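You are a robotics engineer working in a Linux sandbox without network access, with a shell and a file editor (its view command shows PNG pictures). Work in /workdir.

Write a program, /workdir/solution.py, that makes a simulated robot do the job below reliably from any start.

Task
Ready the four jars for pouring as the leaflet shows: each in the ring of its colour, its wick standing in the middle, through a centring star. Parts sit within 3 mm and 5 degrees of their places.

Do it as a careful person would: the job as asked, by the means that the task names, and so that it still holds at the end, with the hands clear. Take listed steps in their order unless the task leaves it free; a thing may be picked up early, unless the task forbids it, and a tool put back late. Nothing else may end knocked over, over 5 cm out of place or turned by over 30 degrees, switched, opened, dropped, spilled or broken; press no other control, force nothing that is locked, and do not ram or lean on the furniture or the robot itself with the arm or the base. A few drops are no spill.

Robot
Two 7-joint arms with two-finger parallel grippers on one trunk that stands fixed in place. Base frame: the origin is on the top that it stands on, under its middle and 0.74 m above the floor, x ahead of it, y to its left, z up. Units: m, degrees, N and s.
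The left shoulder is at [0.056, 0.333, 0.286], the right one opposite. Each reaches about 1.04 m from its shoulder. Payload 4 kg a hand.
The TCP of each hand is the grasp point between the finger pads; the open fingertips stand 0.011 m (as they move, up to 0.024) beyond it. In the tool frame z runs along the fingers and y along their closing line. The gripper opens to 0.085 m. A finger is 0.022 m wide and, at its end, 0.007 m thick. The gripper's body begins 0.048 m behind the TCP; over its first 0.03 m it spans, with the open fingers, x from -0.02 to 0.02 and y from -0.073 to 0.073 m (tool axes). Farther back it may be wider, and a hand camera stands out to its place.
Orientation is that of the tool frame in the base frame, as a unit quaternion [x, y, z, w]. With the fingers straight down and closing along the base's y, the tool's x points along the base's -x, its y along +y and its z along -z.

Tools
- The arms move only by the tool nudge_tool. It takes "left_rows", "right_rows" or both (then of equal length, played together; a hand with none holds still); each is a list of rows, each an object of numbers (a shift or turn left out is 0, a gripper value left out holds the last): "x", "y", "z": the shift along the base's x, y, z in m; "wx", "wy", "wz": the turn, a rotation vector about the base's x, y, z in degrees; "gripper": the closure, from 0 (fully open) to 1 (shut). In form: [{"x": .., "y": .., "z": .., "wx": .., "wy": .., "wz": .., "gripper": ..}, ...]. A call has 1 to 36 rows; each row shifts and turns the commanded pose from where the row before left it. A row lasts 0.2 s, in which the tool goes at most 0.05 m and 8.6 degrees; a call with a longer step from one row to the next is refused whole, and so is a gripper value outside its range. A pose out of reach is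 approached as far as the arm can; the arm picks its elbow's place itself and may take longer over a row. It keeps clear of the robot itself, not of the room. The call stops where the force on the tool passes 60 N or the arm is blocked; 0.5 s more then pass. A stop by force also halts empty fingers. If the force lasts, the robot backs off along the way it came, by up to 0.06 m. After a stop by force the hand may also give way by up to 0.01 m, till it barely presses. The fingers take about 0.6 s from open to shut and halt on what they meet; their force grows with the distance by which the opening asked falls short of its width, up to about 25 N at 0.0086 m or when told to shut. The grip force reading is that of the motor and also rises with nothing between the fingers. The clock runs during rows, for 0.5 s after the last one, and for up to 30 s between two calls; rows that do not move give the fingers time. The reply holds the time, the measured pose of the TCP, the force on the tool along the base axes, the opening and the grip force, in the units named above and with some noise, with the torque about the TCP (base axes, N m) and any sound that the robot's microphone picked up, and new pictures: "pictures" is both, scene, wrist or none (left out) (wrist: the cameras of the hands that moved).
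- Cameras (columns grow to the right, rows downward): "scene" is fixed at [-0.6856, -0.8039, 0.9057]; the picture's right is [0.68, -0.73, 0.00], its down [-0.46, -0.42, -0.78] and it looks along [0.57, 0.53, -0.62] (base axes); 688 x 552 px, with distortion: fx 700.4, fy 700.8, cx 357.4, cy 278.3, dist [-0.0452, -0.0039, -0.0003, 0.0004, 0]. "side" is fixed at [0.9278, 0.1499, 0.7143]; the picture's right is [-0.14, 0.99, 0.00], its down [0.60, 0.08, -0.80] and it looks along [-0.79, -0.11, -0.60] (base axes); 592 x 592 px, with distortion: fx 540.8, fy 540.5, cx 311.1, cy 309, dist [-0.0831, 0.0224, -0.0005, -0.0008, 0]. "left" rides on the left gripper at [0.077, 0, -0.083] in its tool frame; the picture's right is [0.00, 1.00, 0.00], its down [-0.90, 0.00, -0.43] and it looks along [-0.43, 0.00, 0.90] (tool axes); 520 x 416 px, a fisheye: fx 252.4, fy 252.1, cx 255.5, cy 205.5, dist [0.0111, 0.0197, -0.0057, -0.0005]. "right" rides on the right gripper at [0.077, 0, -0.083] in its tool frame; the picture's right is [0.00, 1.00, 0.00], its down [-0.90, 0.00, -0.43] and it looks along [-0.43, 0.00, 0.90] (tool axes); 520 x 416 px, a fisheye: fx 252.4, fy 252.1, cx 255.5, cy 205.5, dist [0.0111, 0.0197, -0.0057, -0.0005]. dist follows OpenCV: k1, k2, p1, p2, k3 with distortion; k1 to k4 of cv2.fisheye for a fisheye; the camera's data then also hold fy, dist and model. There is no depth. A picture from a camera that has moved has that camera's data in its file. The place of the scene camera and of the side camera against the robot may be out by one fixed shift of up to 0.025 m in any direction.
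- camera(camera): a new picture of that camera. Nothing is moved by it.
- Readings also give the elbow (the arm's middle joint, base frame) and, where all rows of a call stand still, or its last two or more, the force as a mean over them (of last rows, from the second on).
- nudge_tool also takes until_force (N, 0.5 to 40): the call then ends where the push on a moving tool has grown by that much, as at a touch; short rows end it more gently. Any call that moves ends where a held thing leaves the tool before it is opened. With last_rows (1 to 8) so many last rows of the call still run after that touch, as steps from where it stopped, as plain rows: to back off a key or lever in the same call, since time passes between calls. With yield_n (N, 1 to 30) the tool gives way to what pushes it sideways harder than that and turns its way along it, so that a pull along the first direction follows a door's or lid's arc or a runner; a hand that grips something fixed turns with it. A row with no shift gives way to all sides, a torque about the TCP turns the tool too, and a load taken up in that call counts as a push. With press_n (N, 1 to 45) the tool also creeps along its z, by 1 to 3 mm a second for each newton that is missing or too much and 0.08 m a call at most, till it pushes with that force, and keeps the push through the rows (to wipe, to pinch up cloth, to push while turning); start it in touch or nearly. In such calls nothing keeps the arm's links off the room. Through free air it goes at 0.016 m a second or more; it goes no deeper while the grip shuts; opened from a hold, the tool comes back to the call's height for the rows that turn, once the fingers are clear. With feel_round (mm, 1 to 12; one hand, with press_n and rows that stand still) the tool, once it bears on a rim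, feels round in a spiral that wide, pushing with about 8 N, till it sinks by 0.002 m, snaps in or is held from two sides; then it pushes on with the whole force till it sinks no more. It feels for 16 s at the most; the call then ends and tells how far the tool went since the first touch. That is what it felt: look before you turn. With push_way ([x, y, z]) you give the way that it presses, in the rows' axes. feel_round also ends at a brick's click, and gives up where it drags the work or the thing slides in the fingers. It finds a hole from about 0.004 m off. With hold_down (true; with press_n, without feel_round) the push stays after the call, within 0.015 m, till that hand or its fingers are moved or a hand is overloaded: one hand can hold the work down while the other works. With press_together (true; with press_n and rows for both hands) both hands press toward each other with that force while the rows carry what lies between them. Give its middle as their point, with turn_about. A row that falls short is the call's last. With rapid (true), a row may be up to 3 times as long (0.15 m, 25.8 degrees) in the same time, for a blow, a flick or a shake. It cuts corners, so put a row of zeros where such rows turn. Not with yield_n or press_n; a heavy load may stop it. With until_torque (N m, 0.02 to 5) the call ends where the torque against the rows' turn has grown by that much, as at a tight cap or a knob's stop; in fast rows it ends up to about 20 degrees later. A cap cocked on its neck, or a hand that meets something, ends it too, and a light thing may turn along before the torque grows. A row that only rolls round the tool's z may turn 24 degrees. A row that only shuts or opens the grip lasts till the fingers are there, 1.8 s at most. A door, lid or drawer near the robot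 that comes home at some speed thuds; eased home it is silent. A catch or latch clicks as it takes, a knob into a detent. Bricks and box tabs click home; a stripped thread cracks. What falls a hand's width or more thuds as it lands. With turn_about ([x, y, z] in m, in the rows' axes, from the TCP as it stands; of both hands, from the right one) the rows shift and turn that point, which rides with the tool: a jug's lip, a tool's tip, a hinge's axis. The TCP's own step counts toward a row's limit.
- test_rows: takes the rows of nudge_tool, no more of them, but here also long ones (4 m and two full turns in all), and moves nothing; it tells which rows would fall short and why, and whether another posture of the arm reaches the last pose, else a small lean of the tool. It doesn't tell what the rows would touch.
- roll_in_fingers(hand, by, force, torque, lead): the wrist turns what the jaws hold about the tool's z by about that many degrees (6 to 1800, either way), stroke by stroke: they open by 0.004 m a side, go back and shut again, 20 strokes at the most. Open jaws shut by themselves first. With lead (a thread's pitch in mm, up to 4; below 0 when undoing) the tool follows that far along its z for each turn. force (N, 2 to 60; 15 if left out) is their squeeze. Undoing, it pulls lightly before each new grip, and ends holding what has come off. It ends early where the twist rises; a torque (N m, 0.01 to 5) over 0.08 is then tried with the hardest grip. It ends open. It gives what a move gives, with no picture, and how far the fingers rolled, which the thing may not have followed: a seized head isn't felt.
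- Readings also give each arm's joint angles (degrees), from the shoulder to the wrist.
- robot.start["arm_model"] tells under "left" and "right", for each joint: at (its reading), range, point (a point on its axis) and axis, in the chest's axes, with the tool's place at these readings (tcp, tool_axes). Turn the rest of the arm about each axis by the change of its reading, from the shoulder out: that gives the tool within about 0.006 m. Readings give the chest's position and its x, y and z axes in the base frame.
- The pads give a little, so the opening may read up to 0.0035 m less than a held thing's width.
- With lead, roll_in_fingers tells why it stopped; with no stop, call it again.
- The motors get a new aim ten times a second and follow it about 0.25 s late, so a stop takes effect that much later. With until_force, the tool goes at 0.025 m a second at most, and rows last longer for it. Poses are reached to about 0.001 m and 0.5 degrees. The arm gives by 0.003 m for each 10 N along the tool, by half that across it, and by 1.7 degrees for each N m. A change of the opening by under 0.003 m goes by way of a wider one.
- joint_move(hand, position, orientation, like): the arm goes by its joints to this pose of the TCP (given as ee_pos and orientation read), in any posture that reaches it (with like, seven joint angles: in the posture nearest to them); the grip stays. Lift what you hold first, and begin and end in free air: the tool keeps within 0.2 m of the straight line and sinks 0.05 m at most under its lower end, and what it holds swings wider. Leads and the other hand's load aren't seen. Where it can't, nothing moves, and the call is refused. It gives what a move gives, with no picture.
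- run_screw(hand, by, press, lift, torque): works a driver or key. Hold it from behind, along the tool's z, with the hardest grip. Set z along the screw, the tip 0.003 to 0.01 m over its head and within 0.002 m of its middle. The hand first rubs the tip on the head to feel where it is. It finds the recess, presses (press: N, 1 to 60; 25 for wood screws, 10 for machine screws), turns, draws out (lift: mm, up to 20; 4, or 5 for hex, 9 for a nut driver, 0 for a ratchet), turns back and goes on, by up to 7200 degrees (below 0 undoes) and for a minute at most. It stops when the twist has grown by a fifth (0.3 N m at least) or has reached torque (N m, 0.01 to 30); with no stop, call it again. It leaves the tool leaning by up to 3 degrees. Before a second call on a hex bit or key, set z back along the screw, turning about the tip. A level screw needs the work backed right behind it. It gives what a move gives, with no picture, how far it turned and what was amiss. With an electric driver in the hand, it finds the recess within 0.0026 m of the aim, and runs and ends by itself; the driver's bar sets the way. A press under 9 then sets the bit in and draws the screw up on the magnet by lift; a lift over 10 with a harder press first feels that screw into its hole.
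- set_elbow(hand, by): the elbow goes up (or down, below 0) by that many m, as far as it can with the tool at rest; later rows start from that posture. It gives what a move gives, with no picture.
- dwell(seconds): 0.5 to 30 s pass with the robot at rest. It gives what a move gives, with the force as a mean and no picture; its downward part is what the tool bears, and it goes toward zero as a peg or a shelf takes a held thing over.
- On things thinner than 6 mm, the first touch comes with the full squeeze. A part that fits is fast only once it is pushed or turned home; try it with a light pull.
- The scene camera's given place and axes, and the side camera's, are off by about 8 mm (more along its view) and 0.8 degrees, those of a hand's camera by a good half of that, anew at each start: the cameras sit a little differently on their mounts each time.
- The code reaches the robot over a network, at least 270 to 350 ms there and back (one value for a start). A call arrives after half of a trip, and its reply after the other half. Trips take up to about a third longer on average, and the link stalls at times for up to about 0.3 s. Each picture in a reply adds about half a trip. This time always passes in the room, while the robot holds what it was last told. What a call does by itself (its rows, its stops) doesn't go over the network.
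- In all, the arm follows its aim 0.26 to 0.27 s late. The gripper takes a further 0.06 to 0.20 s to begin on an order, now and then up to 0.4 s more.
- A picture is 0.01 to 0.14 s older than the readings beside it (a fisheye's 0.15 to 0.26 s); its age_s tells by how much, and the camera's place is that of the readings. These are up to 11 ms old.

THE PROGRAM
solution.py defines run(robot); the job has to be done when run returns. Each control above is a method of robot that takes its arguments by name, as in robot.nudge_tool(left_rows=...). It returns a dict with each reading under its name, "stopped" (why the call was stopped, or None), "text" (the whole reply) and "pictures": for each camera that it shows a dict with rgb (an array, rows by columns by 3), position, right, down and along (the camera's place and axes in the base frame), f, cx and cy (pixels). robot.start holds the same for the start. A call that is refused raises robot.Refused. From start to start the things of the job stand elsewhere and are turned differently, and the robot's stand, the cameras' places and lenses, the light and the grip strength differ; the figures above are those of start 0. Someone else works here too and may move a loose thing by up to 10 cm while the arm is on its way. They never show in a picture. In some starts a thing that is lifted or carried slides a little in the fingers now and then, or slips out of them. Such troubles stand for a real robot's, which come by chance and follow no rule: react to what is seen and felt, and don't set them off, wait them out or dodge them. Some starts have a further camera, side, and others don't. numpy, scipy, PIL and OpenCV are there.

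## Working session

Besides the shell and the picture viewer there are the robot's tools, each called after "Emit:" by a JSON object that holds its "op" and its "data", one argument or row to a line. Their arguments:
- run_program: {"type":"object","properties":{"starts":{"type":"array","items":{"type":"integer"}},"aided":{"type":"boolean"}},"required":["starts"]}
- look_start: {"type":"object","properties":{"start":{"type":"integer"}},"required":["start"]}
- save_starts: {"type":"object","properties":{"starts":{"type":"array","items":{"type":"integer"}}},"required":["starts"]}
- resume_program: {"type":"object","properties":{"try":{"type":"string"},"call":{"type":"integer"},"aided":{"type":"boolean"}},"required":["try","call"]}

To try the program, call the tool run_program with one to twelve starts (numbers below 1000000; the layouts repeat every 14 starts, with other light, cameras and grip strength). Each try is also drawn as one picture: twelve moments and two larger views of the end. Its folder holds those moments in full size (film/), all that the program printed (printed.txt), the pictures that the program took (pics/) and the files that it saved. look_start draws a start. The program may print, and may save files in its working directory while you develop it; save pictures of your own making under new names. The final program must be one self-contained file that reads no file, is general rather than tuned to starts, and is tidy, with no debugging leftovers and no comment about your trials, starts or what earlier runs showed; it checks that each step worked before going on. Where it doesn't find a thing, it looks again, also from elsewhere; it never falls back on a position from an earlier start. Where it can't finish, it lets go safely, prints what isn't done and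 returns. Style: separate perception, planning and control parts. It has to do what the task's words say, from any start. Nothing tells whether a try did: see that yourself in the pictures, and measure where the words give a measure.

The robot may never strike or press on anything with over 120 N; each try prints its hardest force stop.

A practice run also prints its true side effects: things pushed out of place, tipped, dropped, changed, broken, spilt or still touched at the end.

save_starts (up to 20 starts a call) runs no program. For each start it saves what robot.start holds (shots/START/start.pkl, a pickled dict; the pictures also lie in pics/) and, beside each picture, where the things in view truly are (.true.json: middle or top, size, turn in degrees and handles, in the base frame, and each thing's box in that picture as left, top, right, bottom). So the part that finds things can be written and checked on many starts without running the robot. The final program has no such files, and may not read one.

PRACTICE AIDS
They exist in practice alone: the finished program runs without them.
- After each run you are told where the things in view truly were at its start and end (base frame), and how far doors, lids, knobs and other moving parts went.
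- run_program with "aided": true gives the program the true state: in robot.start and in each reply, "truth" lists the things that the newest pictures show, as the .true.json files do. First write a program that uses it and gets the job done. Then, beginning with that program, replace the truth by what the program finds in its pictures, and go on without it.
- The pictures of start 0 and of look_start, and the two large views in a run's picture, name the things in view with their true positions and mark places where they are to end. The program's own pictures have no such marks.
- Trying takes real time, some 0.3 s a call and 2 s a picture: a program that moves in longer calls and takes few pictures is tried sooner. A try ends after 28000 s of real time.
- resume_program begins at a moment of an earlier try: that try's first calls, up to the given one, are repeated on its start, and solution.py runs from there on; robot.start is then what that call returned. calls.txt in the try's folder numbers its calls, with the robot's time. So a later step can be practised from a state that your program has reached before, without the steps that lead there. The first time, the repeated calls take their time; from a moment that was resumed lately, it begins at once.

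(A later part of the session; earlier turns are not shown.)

View /workdir/tmp/sc_a.png

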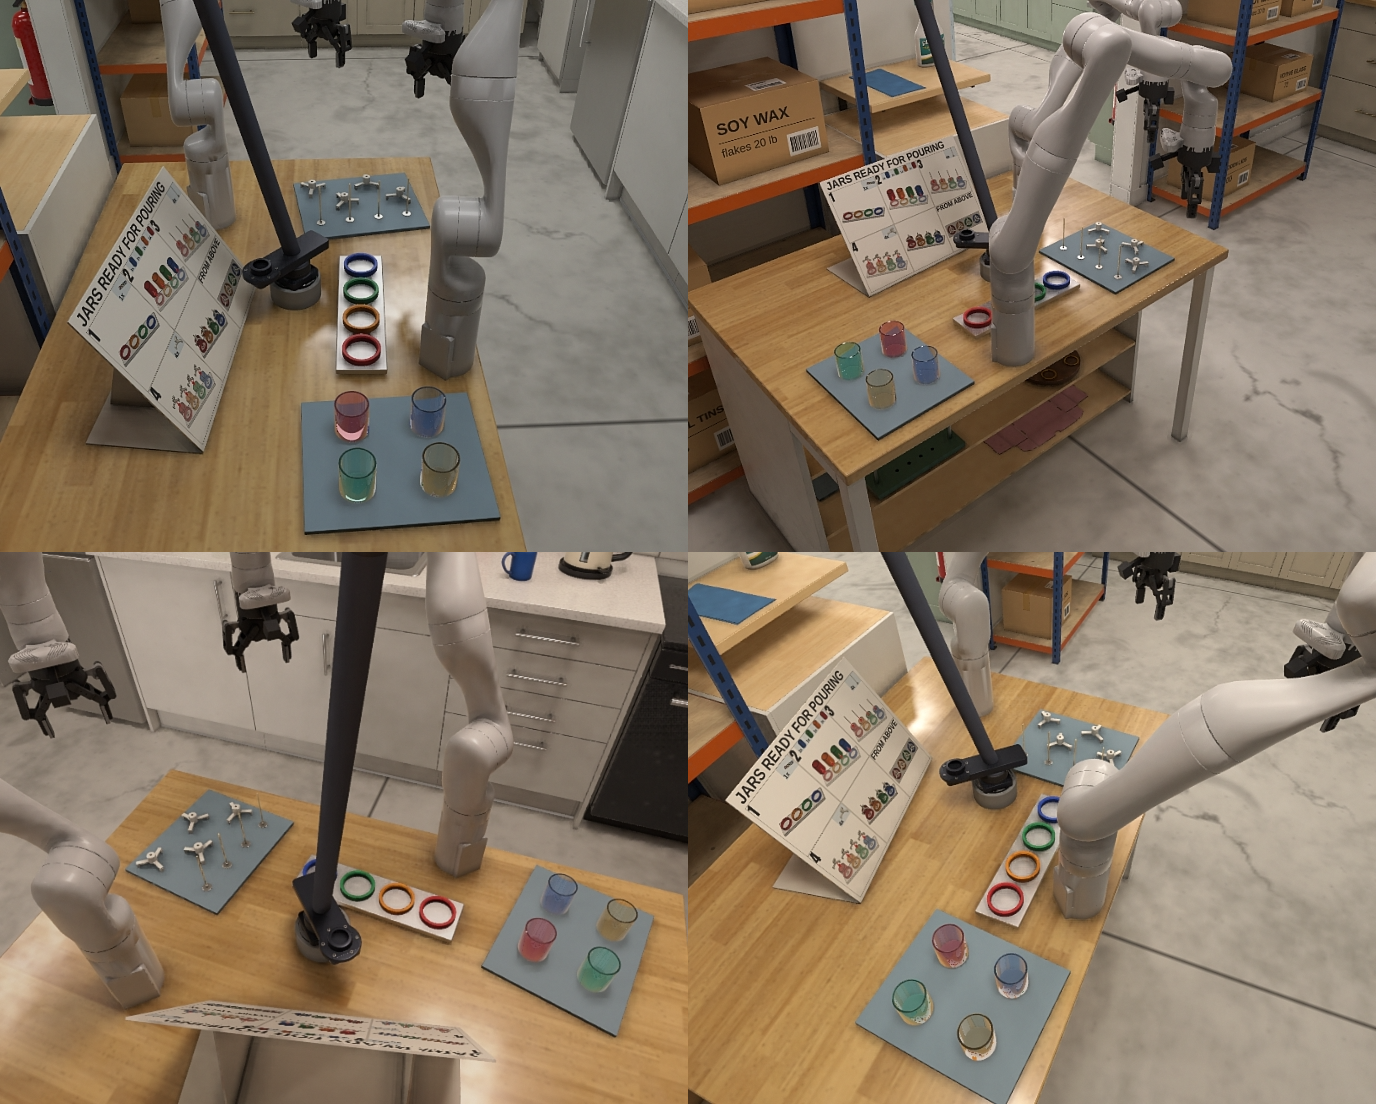

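View /workdir/tmp/sc_b.png

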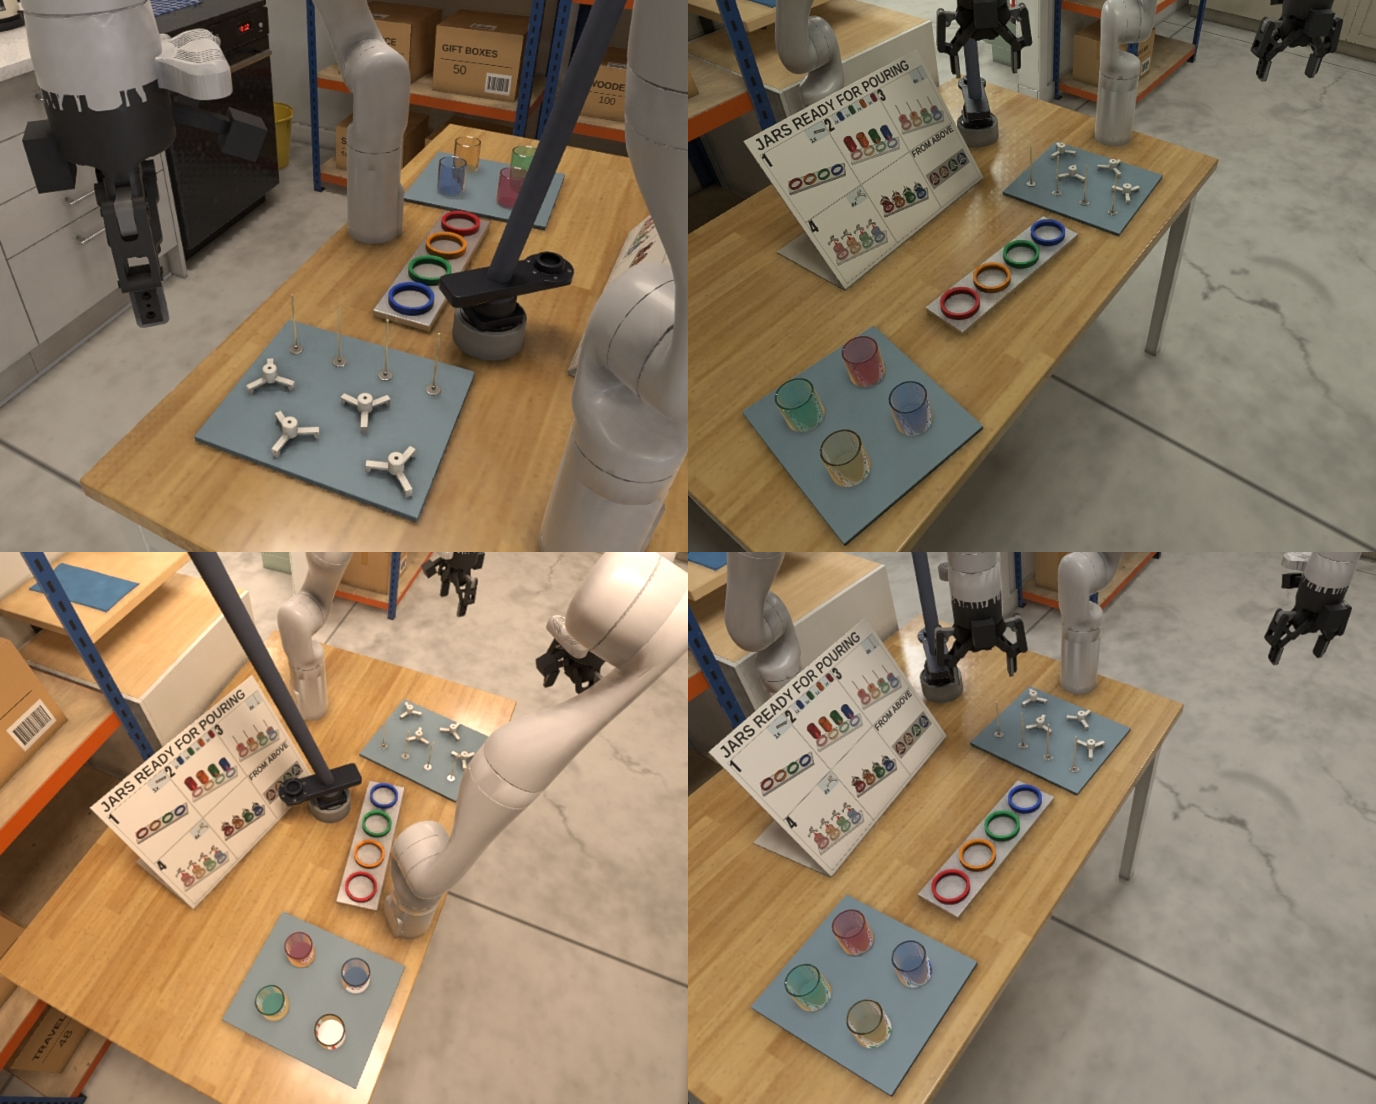

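View /workdir/tmp/sc_c.png

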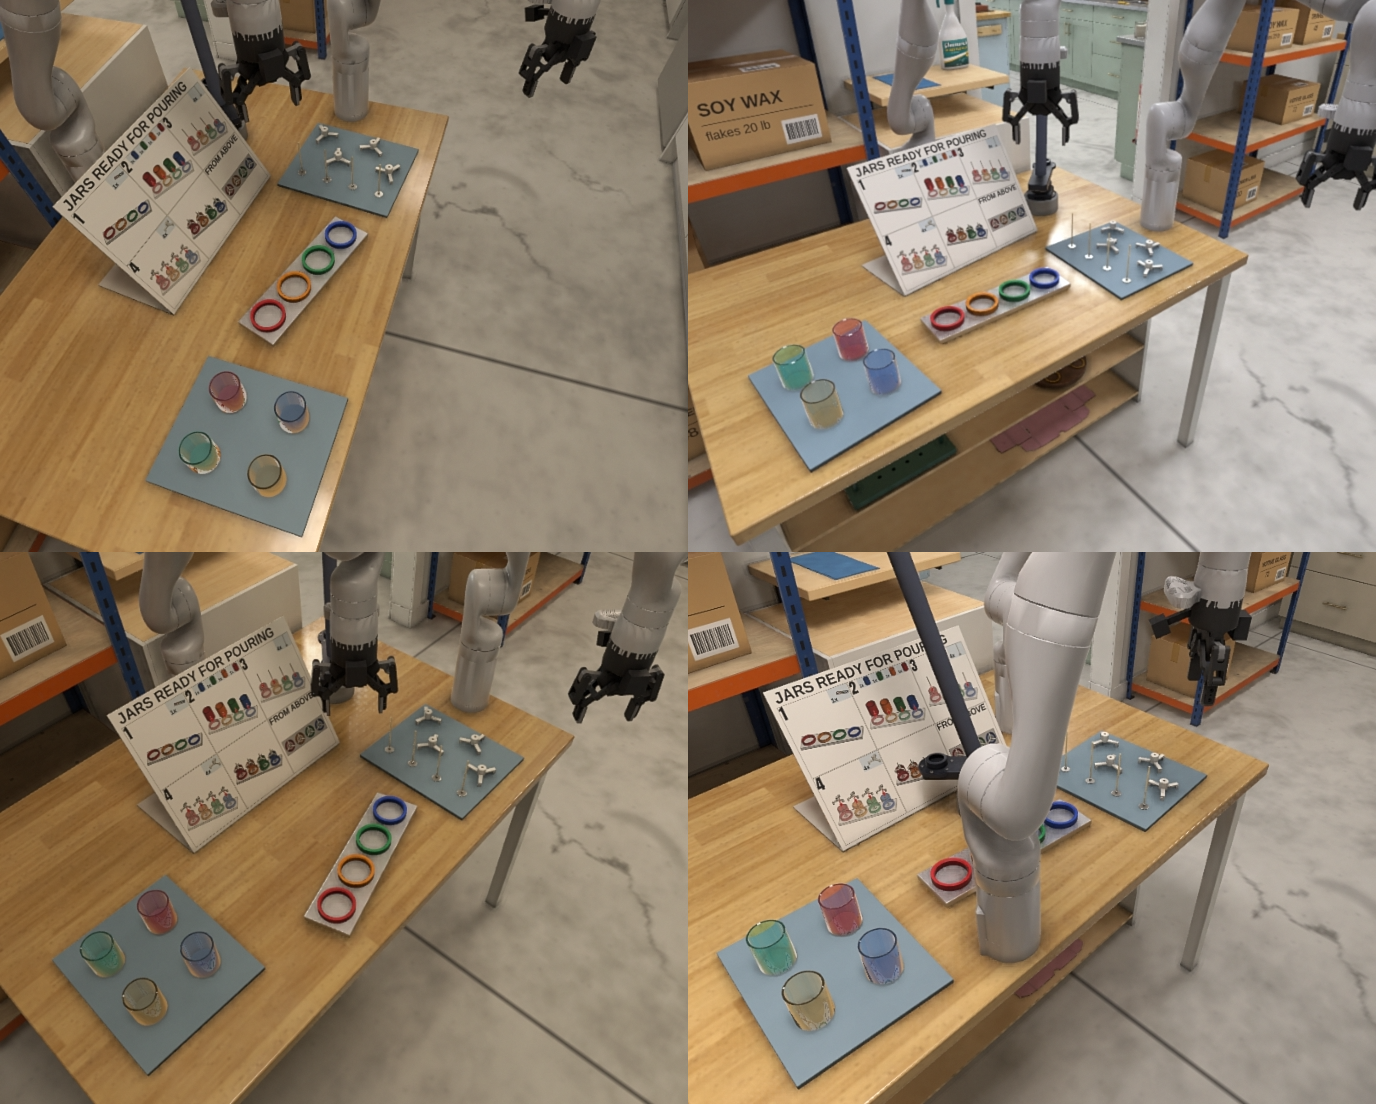

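```bash
cd /workdir; cat > tmp/crop.py <<'E'
import cv2,sys
f,x0,y0,x1,y1,s=sys.argv[1],*map(int,sys.argv[2:7])
im=cv2.imread(f)[y0:y1,x0:x1]
cv2.imwrite(sys.argv[7] if len(sys.argv)>7 else '/workdir/tmp/crop.png',cv2.resize(im,None,fx=s,fy=s,interpolation=cv2.INTER_CUBIC))
E
python3 tmp/crop.py shots/5/pics/000_scene.png 40 40 310 300 4 tmp/c1.png; python3 tmp/crop.py shots/4/pics/000_scene.png 220 270 480 510 4 tmp/c2.png
```

```text
(no output)
```

View /workdir/tmp/c1.png

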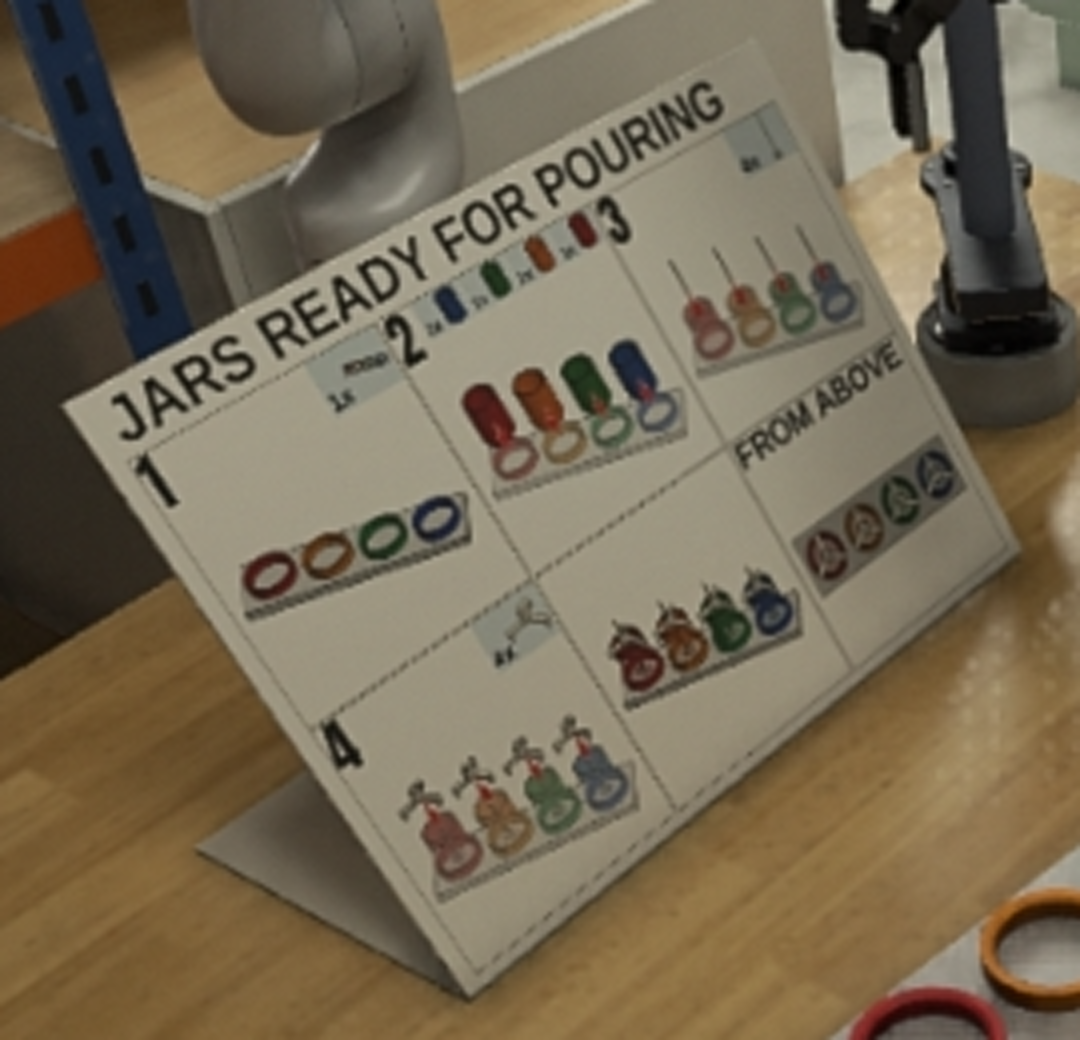

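View /workdir/tmp/c2.png

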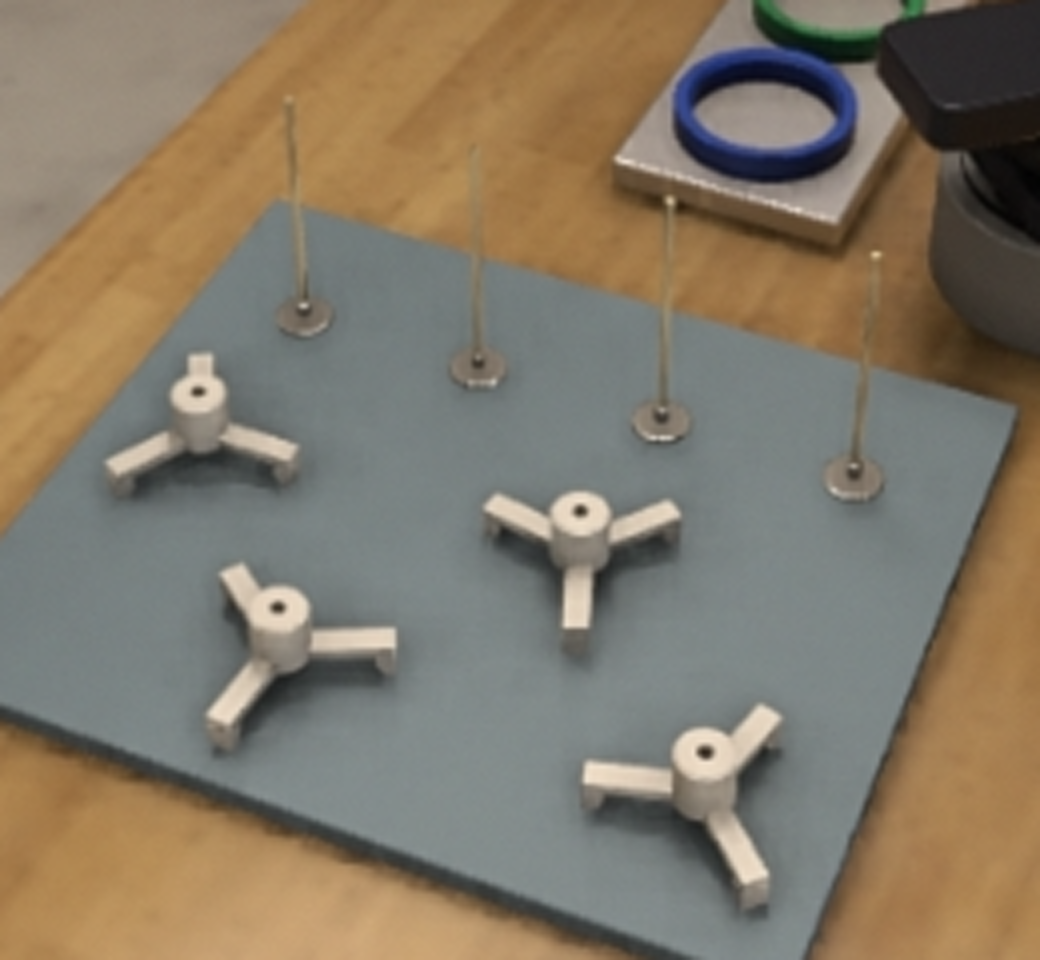

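Emit:
{"op": "look_start", "data": {
  "start": 5
}}

```text
clock: 0.0
left_ee_pos: [0.4206, 0.5107, 0.3225]
left_orientation: [0.0, 1.0, 0.0, 0.0]
left_contact_force: [-1.1, -0.7, -0.5]
left_ft_torque: [-0.03, -0.02, -0.02]
left_grip_width: 0.0852
left_gripper_force: 0.1
left_joint angles: [-1.1, 13.9, 33.3, 89.5, -7.8, 78.9, -144.9]
left_elbow: [0.1658, 0.3393, 0.6938]
right_ee_pos: [0.3759, -0.0072, 0.3497]
right_orientation: [0.0, 1.0, 0.0, 0.0]
right_contact_force: [-0.8, -0.4, -0.2]
right_ft_torque: [-0.01, -0.01, -0.02]
right_grip_width: 0.0853
right_gripper_force: 0.0
right_joint angles: [47.2, 19.1, 2.5, 75.2, -0.8, 85.6, 135.3]
right_elbow: [0.1563, -0.2306, 0.6833]
chest position: [0.0, -0.0, 0.2859]
chest axes: [[1.0, 0.0, 0.0], [0.0, 1.0, 0.0], [0.0, 0.0, 1.0]]
pictures: runs/002_start5/pics/000_scene.png, runs/002_start5/pics/000_right.png, runs/002_start5/pics/000_left.png, runs/002_start5/pics/000_side.png
```

View /workdir/runs/002_start5/pics/000_scene.png

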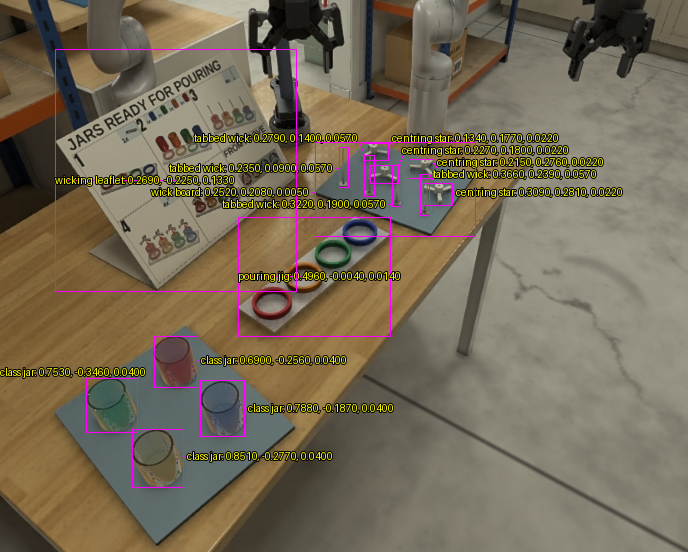

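View /workdir/shots/5/pics/000_right.png

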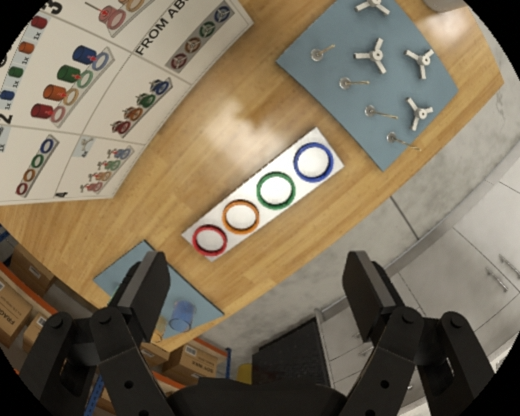

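```bash
cd /workdir; mkdir -p dev; cat > dev/xlib.py <<'E'
import numpy as np, cv2, time, pickle, os
from scipy.spatial.transform import Rotation as Rot
def Rz(d): return Rot.from_euler('z',d,degrees=True).as_matrix()
DOWN=np.diag([-1.,1,-1])
class X:
    def __init__(s,robot):
        s.r=robot; s.last=robot.start; s.log=[]
        s.truth=robot.start.get('truth')
    def pose(s,h):
        return np.array(s.last[h+'_ee_pos']),Rot.from_quat(s.last[h+'_orientation']).as_matrix()
    def call(s,name,**kw):
        t=time.time()
        r=getattr(s.r,name)(**kw)
        if 'left_ee_pos' in r or 'right_ee_pos' in r: s.last={**s.last,**r}
        s.log.append((name,kw,r))
        return r
    def go(s,h,p=None,R=None,g=None,v=0.04,w=8,hold=0,quiet=False,**kw):
        p0,R0=s.pose(h)
        p=p0 if p is None else np.array(p,float); R=R0 if R is None else R
        d=p-p0; rv=Rot.from_matrix(R@R0.T).as_rotvec(degrees=True)
        n=max(1,int(np.ceil(max(np.linalg.norm(d)/v,np.linalg.norm(rv)/w))))
        row=dict(zip(('x','y','z','wx','wy','wz'),map(float,np.r_[d,rv]/n)))
        if g is not None: row['gripper']=g
        rows=[row]*n+[{'x':0.0}]*hold
        while rows:
            r=s.call('nudge_tool',**{h+'_rows':rows[:36]},**kw); rows=rows[36:]
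            if r['stopped']: break
        p1,R1=s.pose(h)
        if not quiet: print(h,'t',r['clock'],'to',p.round(4),'err mm',((p1-p)*1000).round(1),'deg',Rot.from_matrix(R1@R.T).as_rotvec(degrees=True).round(2),'F',r[h+'_contact_force'],'w',r[h+'_grip_width'],r[h+'_gripper_force'],r['stopped'])
        return r
    def pic(s,c):
        r=s.call('camera',camera=c); return r
    def save(s):
        pickle.dump(s.log,open('log.pkl','wb'))
E
cat > dev/e1.py <<'E'
def run(robot):
    x=X(robot); print(os.getcwd()); print(robot.start['truth']); print([a for a in dir(robot) if a[0]!='_'])
    t=time.time()
    r=x.go('right',[0.33,-0.07,0.2],DOWN); print(r['text']); print(r.keys())
    r=x.go('right',[0.305,-0.07,0.11],DOWN); r=x.pic('right'); print(r['text'],r.keys())
    x.go('right',[0.38,-0.1,0.2],DOWN)
    R=Rz(-134)@DOWN
    x.go('right',[0.38,-0.1,0.2],R); x.pic('right')
    x.go('right',[0.235,-0.055,0.14],R); x.pic('right')
    x.go('right',[0.335,-0.155,0.14],R); x.pic('right')
    x.go('right',[0.435,-0.255,0.14],R); x.pic('right')
    x.go('right',[0.435,-0.255,0.25],R)
    x.go('right',[0.5,-0.0,0.2],DOWN)
    x.go('right',[0.5,-0.0,0.07],DOWN); x.pic('right')
    x.go('right',[0.5,-0.0,0.2],DOWN)
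    x.go('right',[0.69,-0.256,0.2],DOWN); x.pic('right')
    x.go('right',[0.69,-0.256,0.11],DOWN); x.pic('right')
    x.go('left',[0.309,0.281,0.2],DOWN); x.pic('left')
    x.go('left',[0.215,0.276,0.15],Rz(-40)@DOWN,g=0.6); x.pic('left')
    print(x.call('test_rows',left_rows=[{'z':-0.05},{'z':-0.05},{'z':-0.02},{'x':-0.08,'y':-0.1}]))
    print(time.time()-t)
    x.save()
E
cat dev/xlib.py dev/e1.py > solution.py
```

```text
(no output)
```

Emit:
{"op": "run_program", "data": {
  "starts": [5],
  "aided": true
}}

```text
start 5: the program ran to its end; ended at 40 s after 26 calls; force stops 0; side effects: none; picture: runs/003_start5/film.png
truly, at the start (base frame, m): pouring jig middle [0.496, -0.004, 0.014], turned 130.0 degrees; class jar middle [0.69, -0.256, 0.04], turned 125.0 degrees; tabbed wick middle [0.366, 0.239, 0.057], turned 139.0 degrees; centring star middle [0.309, 0.281, 0.022], turned 139.0 degrees; class jar middle [0.851, -0.277, 0.04], turned 125.0 degrees; tabbed wick middle [0.322, 0.19, 0.057], turned 139.0 degrees; centring star middle [0.215, 0.276, 0.022], turned 164.0 degrees; class jar middle [0.753, -0.346, 0.04], turned 125.0 degrees; tabbed wick middle [0.279, 0.14, 0.057], turned 139.0 degrees; centring star middle [0.227, 0.18, 0.022], turned -171.0 degrees; class jar middle [0.788, -0.187, 0.04], turned 125.0 degrees; tabbed wick middle [0.235, 0.09, 0.057], turned 139.0 degrees; centring star middle [0.134, 0.177, 0.022], turned -146.0 degrees; wicking leaflet middle [0.269, -0.225, 0.133], turned 136.0 degrees; wick board middle [0.252, 0.208, 0.005], turned 139.0 degrees
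truly, at the end (base frame, m): pouring jig middle [0.496, -0.004, 0.014], turned 130.0 degrees; class jar middle [0.69, -0.256, 0.04], turned 125.0 degrees; tabbed wick middle [0.366, 0.239, 0.057], turned 139.0 degrees; centring star middle [0.309, 0.281, 0.022], turned 139.0 degrees; class jar middle [0.851, -0.277, 0.04], turned 125.0 degrees; tabbed wick middle [0.322, 0.19, 0.057], turned 139.0 degrees; centring star middle [0.215, 0.276, 0.022], turned 164.0 degrees; class jar middle [0.753, -0.346, 0.04], turned 125.0 degrees; tabbed wick middle [0.279, 0.14, 0.057], turned 139.0 degrees; centring star middle [0.227, 0.18, 0.022], turned -171.0 degrees; class jar middle [0.788, -0.187, 0.04], turned 125.0 degrees; tabbed wick middle [0.235, 0.09, 0.057], turned 139.0 degrees; centring star middle [0.134, 0.177, 0.022], turned -146.0 degrees; jar board middle [0.77, -0.267, 0.005], turned 125.0 degrees; wick board middle [0.252, 0.208, 0.005], turned 139.0 degrees; wicking leaflet middle [0.269, -0.225, 0.133], turned 136.0 degrees
houlder); short by 0.049 m and 0.0 degrees; no clear posture reaches the last pose from here; it does with the tool turned by [9.0, 12.0, 0.0] degrees about the base axes)', 'truth': [{'name': 'pouring jig', 'centre': [0.496, -0.004, 0.014], 'size': [0.33, 0.09, 0.027], 'yaw': 130.0, 'tilt': 0, 'foot_top_z': [0.0, 0.027]}, {'name': 'class jar', 'centre': [0.69, -0.256, 0.04], 'size': [0.054, 0.054, 0.062], 'yaw': 125.0, 'tilt': 0, 'foot_top_z': [0.009, 0.071]}, {'name': 'tabbed wick', 'centre': [0.366, 0.239, 0.057], 'size': [0.02, 0.02, 0.095], 'yaw': 139.0, 'tilt': 0, 'foot_top_z': [0.009, 0.104]}, {'name': 'centring star', 'centre': [0.309, 0.281, 0.022], 'size': [0.062, 0.054, 0.026], 'yaw': 139.0, 'tilt': 0, 'foot_top_z': [0.009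, 0.035]}, {'name': 'class jar', 'centre': [0.851, -0.277, 0.04], 'size': [0.054, 0.054, 0.062], 'yaw': 125.0, 'tilt': 0, 'foot_top_z': [0.009, 0.071]}, {'name': 'tabbed wick', 'centre': [0.322, 0.19, 0.057], 'size': [0.02, 0.02, 0.095], 'yaw': 139.0, 'tilt': 0, 'foot_top_z': [0.009, 0.104]}, {'name': 'centring star', 'centre': [0.215, 0.276, 0.022], 'size': [0.062, 0.054, 0.026], 'yaw': 164.0, 'tilt': 0, 'foot_top_z': [0.009, 0.035]}, {'name': 'class jar', 'centre': [0.753, -0.346, 0.04], 'size': [0.054, 0.054, 0.062], 'yaw': 125.0, 'tilt': 0, 'foot_top_z': [0.009, 0.071]}, {'name': 'tabbed wick', 'centre': [0.279, 0.14, 0.057], 'size': [0.02, 0.02, 0.095], 'yaw': 139.0, 'tilt': 0, 'foot_top_z': [0.009, 0.104]}, {'name': 'centring star', 'centre': [0.227, 0.18, 0.022], 'size': [0.062, 0.054, 0.026], 'yaw': -171.0, 'tilt': 0, 'foot_top_z': [0.009, 0.035]}, {'name': 'class jar', 'centre': [0.788, -0.187, 0.04], 'size': [0.054, 0.054, 0.062], 'yaw': 125.0, 'tilt': 0, 'foot_top_z': [0.009, 0.071]}, {'name': 'tabbed wick', 'centre': [0.235, 0.09, 0.057], 'size': [0.02, 0.02, 0.095], 'yaw': 139.0, 'tilt': 0, 'foot_top_z': [0.009, 0.104]}, {'name': 'centring star', 'centre': [0.134, 0.177, 0.022], 'size': [0.062, 0.054, 0.026], 'yaw': -146.0, 'tilt': 0, 'foot_top_z': [0.009, 0.035]}, {'name': 'jar board', 'centre': [0.77, -0.267, 0.005], 'size': [0.24, 0.28, 0.009], 'yaw': 125.0, 'tilt': 0, 'foot_top_z': [0.0, 0.009]}, {'name': 'wick board', 'centre': [0.252, 0.208, 0.005], 'size': [0.24, 0.28, 0.009], 'yaw': 139.0, 'tilt': 0, 'foot_top_z': [0.0, 0.009]}, {'name': 'wicking leaflet', 'centre': [0.269, -0.225, 0.133], 'size': [0.42, 0.193, 0.265], 'yaw': 136.0, 'tilt': 0, 'foot_top_z': [0.0, 0.265]}], 'pictures': {}}
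52.49569511413574
```

```bash
cd /workdir; ls runs/003_start5 runs/003_start5/pics; cut -c1-600 runs/003_start5/printed.txt | grep -v "^\[{"; head -5 runs/003_start5/calls.txt | cut -c1-300
```

```text
runs/003_start5:
calls.txt
film
film.png
log.pkl
pics
printed.txt
solution.py

runs/003_start5/pics:
000_left.json
000_left.png
000_right.json
000_right.png
000_scene.json
000_scene.png
000_side.json
000_side.png
003_right.json
003_right.png
007_right.json
007_right.png
010_right.json
010_right.png
012_right.json
012_right.png
014_right.json
014_right.png
020_right.json
020_right.png
024_right.json
024_right.png
026_right.json
026_right.png
029_left.json
029_left.png
031_left.json
031_left.png
/workdir/runs/003_start5
['Refused', 'start']
right t 1.8 to [ 0.33 -0.07  0.2 ] err mm [ 0.3 -1.2  1.1] deg [0. 0. 0.] F [0.1, 0.1, -0.3] w 0.0853 0.1 None
clock: 1.8
left_ee_pos: [0.4207, 0.5107, 0.3224]
left_orientation: [0.0, 1.0, 0.0, 0.0]
left_contact_force: [0.5, 0.6, 0.0]
left_ft_torque: [0.01, 0.01, 0.02]
left_grip_width: 0.0852
left_gripper_force: 0.1
left_joint angles: [-1.1, 13.9, 33.3, 89.5, -7.8, 78.9, -144.9]
left_elbow: [0.1658, 0.3393, 0.6938]
right_ee_pos: [0.3303, -0.0712, 0.2011]
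right_orientation: [0.0, 1.0, 0.0, 0.0]
right_contact_force: [0.1, 0.1, -0.3]
right_ft_torque: [0.0, -0.02, -0.01]
right_grip_width: 0.0853
right_gripper_force: 0.1
right_joint angles: [43.9, 16.0, 0.4, 108.8, -0.1, 55.1, 136.6]
right_elbow: [0.1483, -0.2552, 0.692]
right joints allow a turn about the tool's z of: [360.0, -40.0]
chest position: [0.0, -0.0, 0.2859]
chest axes: [[1.0, 0.0, 0.0], [0.0, 1.0, 0.0], [0.0, 0.0, 1.0]]
dict_keys(['stopped', 'text', 'clock', 'left_ee_pos', 'left_orientation', 'left_contact_force', 'left_ft_torque', 'left_grip_width', 'left_gripper_force', 'left_joint angles', 'left_elbow', 'right_ee_pos', 'right_orientation', 'right_contact_force', 'right_ft_torque', 'right_grip_width', 'right_gripper_force', 'right_joint angles', 'right_elbow', "right joints allow a turn about the tool's z of", 'chest position', 'chest axes', 'truth', 'pictures'])
right t 3.4 to [ 0.305 -0.07   0.11 ] err mm [-2.1  0.2 -1.7] deg [-0.11  0.    0.11] F [-0.5, -0.1, -0.9] w 0.0853 0.1 None
taken dict_keys(['stopped', 'text', 'taken', 'truth', 'pictures'])
right t 5.7 to [ 0.38 -0.1   0.2 ] err mm [2.1 0.4 1.5] deg [0. 0. 0.] F [0.0, -1.0, -0.1] w 0.0853 0.0 None
right t 9.9 to [ 0.38 -0.1   0.2 ] err mm [ 0.   1.2 -0.8] deg [-0.11 -0.04 -0.2 ] F [0.2, 0.3, -0.5] w 0.0853 0.1 None
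right t 12.3 to [ 0.235 -0.055  0.14 ] err mm [-1.6 -1.2 -1.4] deg [-0.21 -0.09  0.01] F [0.0, 0.6, -0.4] w 0.0853 0.1 None
right t 14.7 to [ 0.335 -0.155  0.14 ] err mm [ 1.8 -1.1  0.7] deg [0.02 0.26 0.01] F [-0.4, -0.5, 0.5] w 0.0853 0.1 None
right t 17.1 to [ 0.435 -0.255  0.14 ] err mm [-0.9  2.6 -0.3] deg [ 0.09 -0.21  0.05] F [0.5, -0.3, -0.3] w 0.0853 0.0 None
right t 19.1 to [ 0.435 -0.255  0.25 ] err mm [ 2.8 -1.3 -0.2] deg [ 0.18 -0.42  0.16] F [-0.4, 1.0, 0.0] w 0.0853 0.0 None
right t 23.3 to [ 0.5 -0.   0.2] err mm [-0.8  0.   2.7] deg [-0.46 -0.11 -0.11] F [0.4, -0.5, -0.2] w 0.0853 0.1 None
right t 25.0 to [ 0.5  -0.    0.07] err mm [-1.4  1.6 -1. ] deg [-0.11 -0.11 -0.23] F [-0.6, 0.2, 0.1] w 0.0853 0.1 None
right t 27.3 to [ 0.5 -0.   0.2] err mm [ 3.  -1.   0.3] deg [0.34 0.   0.23] F [1.2, -0.1, 0.2] w 0.0853 0.3 None
right t 29.7 to [ 0.69  -0.256  0.2  ] err mm [-1.7  1.7 -1.3] deg [0.23 0.23 0.23] F [-0.5, 0.9, -1.6] w 0.0853 0.1 None
right t 31.7 to [ 0.69  -0.256  0.11 ] err mm [ 0.9 -0.3  1. ] deg [-0.34 -0.34 -0.34] F [0.6, -0.6, -0.3] w 0.0853 0.1 None
left t 36.4 to [0.309 0.281 0.2  ] err mm [-1.4  1.5 -0.2] deg [ 0.11 -0.11  0.11] F [-1.0, -0.3, 0.3] w 0.0852 0.0 None
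left t 39.0 to [0.215 0.276 0.15 ] err mm [11.2 -0.1  6.4] deg [-0.21  0.44  4.  ] F [0.5, -0.6, 0.0] w 0.0338 0.1 None
{'stopped': None, 'text': 'left hand would fall short: row 1, 2, 3, 4 (row 1: joint 4 at its end (1 is at the shoulder); short by 0.049 m and 0.0 degrees; no clear posture reaches the last pose from here; it does with the tool turned by [9.0, 12.0, 0.0] degrees about the base axes)', 'left hand would fall short': 'row 1, 2, 3, 4 (row 1: joint 4 at its end (1 is at the shoulder); short by 0.049 m and 0.0 degrees; no clear posture reaches the last pose from here; it does with the tool turned by [9.0, 12.0, 0.0] degrees about the base axes)', 'truth': [{'name': 'pouring jig', 'centre': [0.496, -0
52.49569511413574
1 1.8 s nudge_tool
2 3.4 s nudge_tool
3 3.7 s camera
4 5.7 s nudge_tool
5 9.9 s nudge_tool
```

```bash
cd /workdir; cat > tmp/mon.py <<'E'
import cv2,sys,numpy as np
# usage: mon.py out scale cols [x0,y0,x1,y1] files...
out,s,cols=sys.argv[1],float(sys.argv[2]),int(sys.argv[3]); fs=sys.argv[4:]; box=None
if ',' in fs[0]: box=list(map(int,fs[0].split(','))); fs=fs[1:]
ims=[]
for f in fs:
    im=cv2.imread(f)
    if box: im=im[box[1]:box[3],box[0]:box[2]]
    im=cv2.resize(im,None,fx=s,fy=s,interpolation=cv2.INTER_CUBIC if s>1 else cv2.INTER_AREA)
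    cv2.putText(im,'/'.join(f.split('/')[-3::2])[-28:],(3,12),0,0.4,(0,255,255),1); ims.append(im)
H=max(i.shape[0] for i in ims);W=max(i.shape[1] for i in ims)
ims=[cv2.copyMakeBorder(i,0,H-i.shape[0],0,W-i.shape[1],0) for i in ims]
while len(ims)%cols: ims.append(ims[0]*0)
cv2.imwrite(out,np.vstack([np.hstack(ims[i:i+cols]) for i in range(0,len(ims),cols)]))
E
P=runs/003_start5/pics; python3 tmp/mon.py tmp/c1.png 2 1 $P/010_right.png;  python3 tmp/mon.py tmp/c2.png 1 3 $P/012_right.png $P/020_right.png $P/024_right.png $P/026_right.png $P/029_left.png $P/031_left.png
```

```text
(no output)
```

View /workdir/tmp/c1.png

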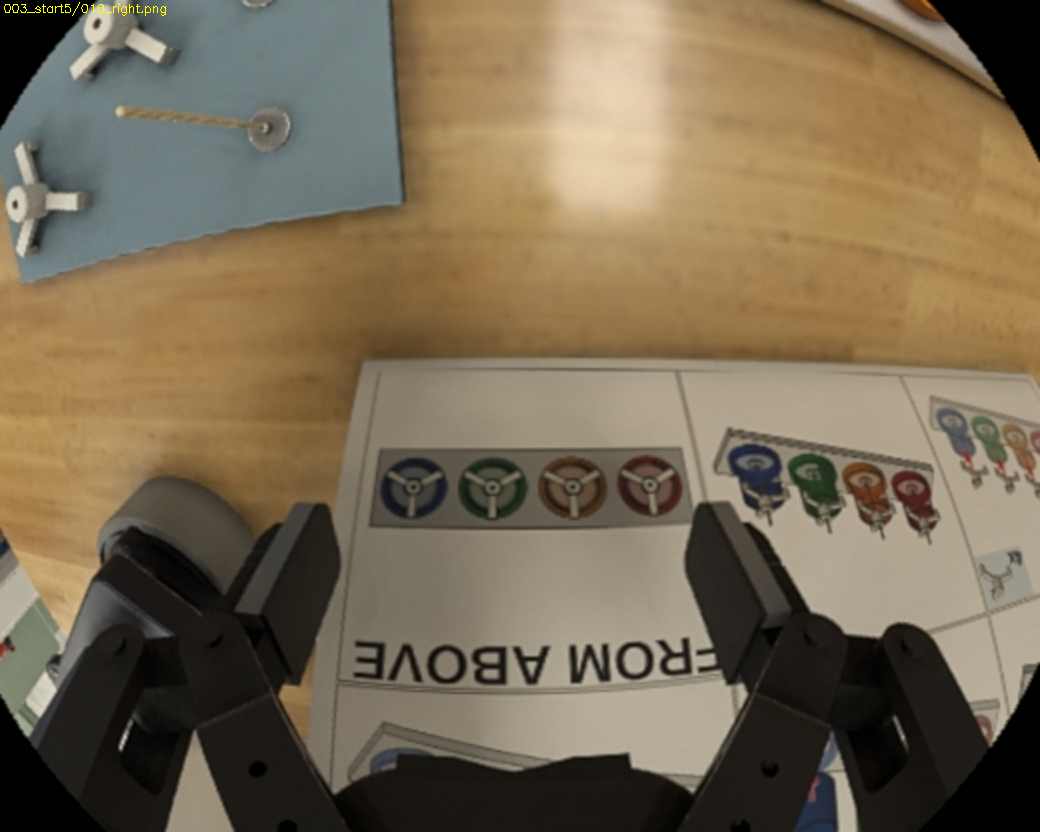

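View /workdir/tmp/c2.png

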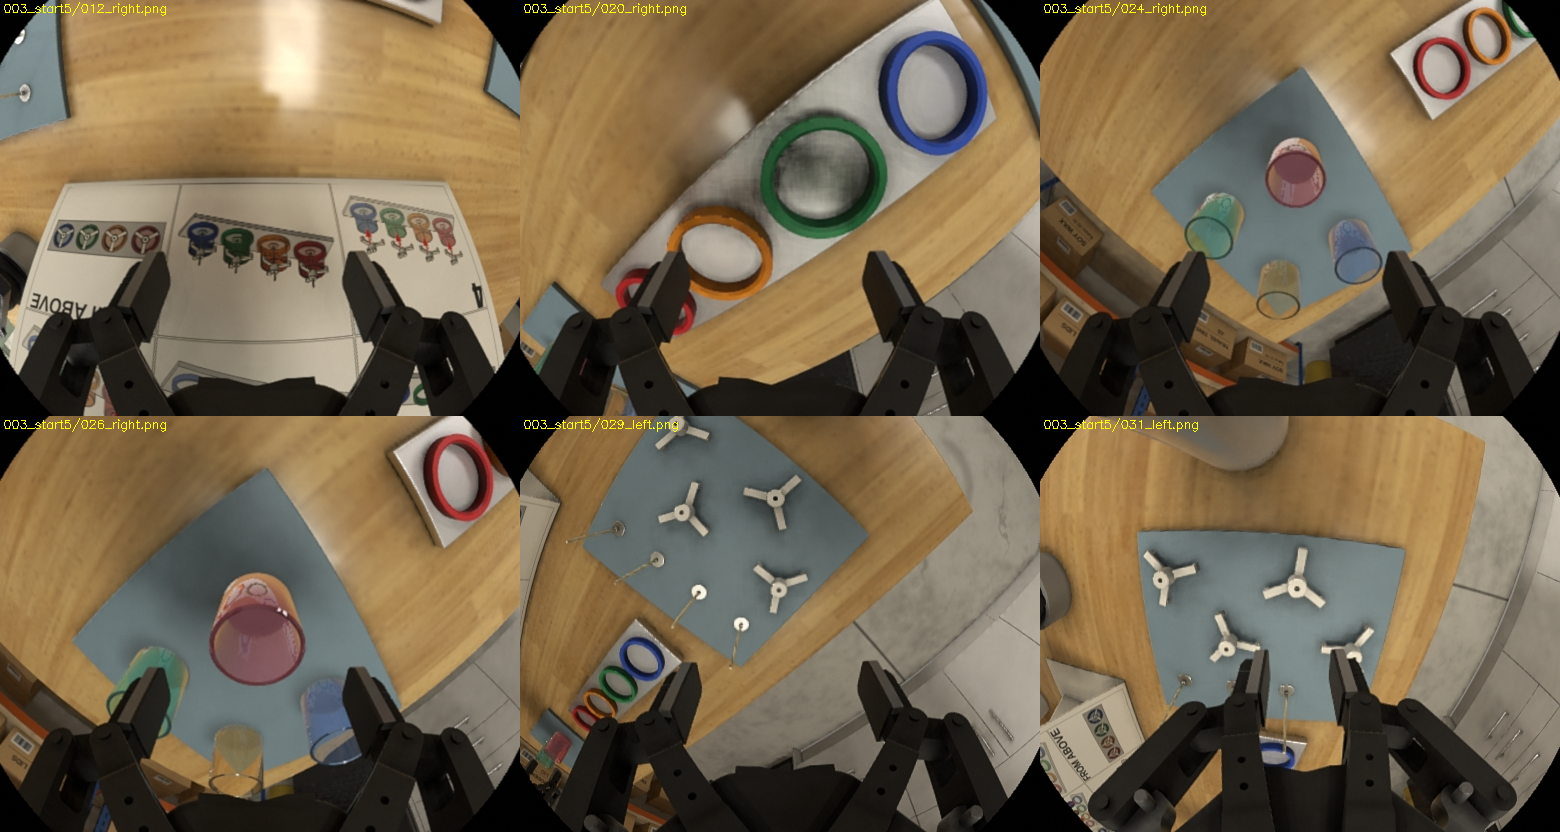

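```bash
cd /workdir; cat > dev/cam.py <<'E'
import numpy as np, cv2, pickle, json
def proj(p,P):
    P=np.atleast_2d(np.array(P,float)); R=np.array([p['right'],p['down'],p['along']]); c=(P-np.array(p['position']))@R.T
    k=p['dist']
    if p['model']=='fisheye':
        r=np.hypot(c[:,0],c[:,1])+1e-12; t=np.arctan2(r,c[:,2]); td=t*(1+k[0]*t**2+k[1]*t**4+k[2]*t**6+k[3]*t**8)
        x,y=c[:,0]*td/r,c[:,1]*td/r
    else:
        a,b=c[:,0]/c[:,2],c[:,1]/c[:,2]; r2=a*a+b*b; s=1+k[0]*r2+k[1]*r2**2+k[4]*r2**3
        x=a*s+2*k[2]*a*b+k[3]*(r2+2*a*a); y=b*s+k[2]*(r2+2*b*b)+2*k[3]*a*b
    return np.c_[x*p['f']+p['cx'],y*p['fy']+p['cy']]
def load(i): return pickle.load(open(f'/workdir/shots/{i}/start.pkl','rb'))
E
cat > tmp/pole.py <<'E'
import sys; sys.path.insert(0,'dev')
from cam import *
ims=[]
for i,c in [(4,'scene'),(3,'scene'),(0,'side'),(2,'scene'),(8,'side'),(11,'side')]:
    p=load(i)['pictures'][c]; im=cv2.resize(p['rgb'][:,:,::-1].copy(),None,fx=2,fy=2,interpolation=cv2.INTER_CUBIC)
    def L(P,col=(0,255,0),cl=False): cv2.polylines(im,[((proj(p,P)+.25)*2).astype(np.int32)],cl,col,1)
    a=np.linspace(0,6.3,30)
    for z in (0,0.04): L(np.c_[.05*np.cos(a),.05*np.sin(a),a*0+z])
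    L([[.07,.035,.11],[-.11,.035,.11],[-.11,-.035,.11],[.07,-.035,.11]],cl=True)
    L([[0,0,0],[0,0,.5]],(0,0,255))
    for z in np.arange(.1,.75,.1): L(np.c_[.02*np.cos(a)-(z-.1)*.2,.02*np.sin(a),a*0+z])
    u,v=(proj(p,[0,0,0])[0]*2).astype(int)
    im=cv2.copyMakeBorder(im,700,700,700,700,0)[v+100:v+760,u+450:u+950]
    ims.append(im)
cv2.imwrite('tmp/c1.png',np.vstack([np.hstack(ims[:3]),np.hstack(ims[3:])]))
E
python3 tmp/pole.py
```

```text
(no output)
```

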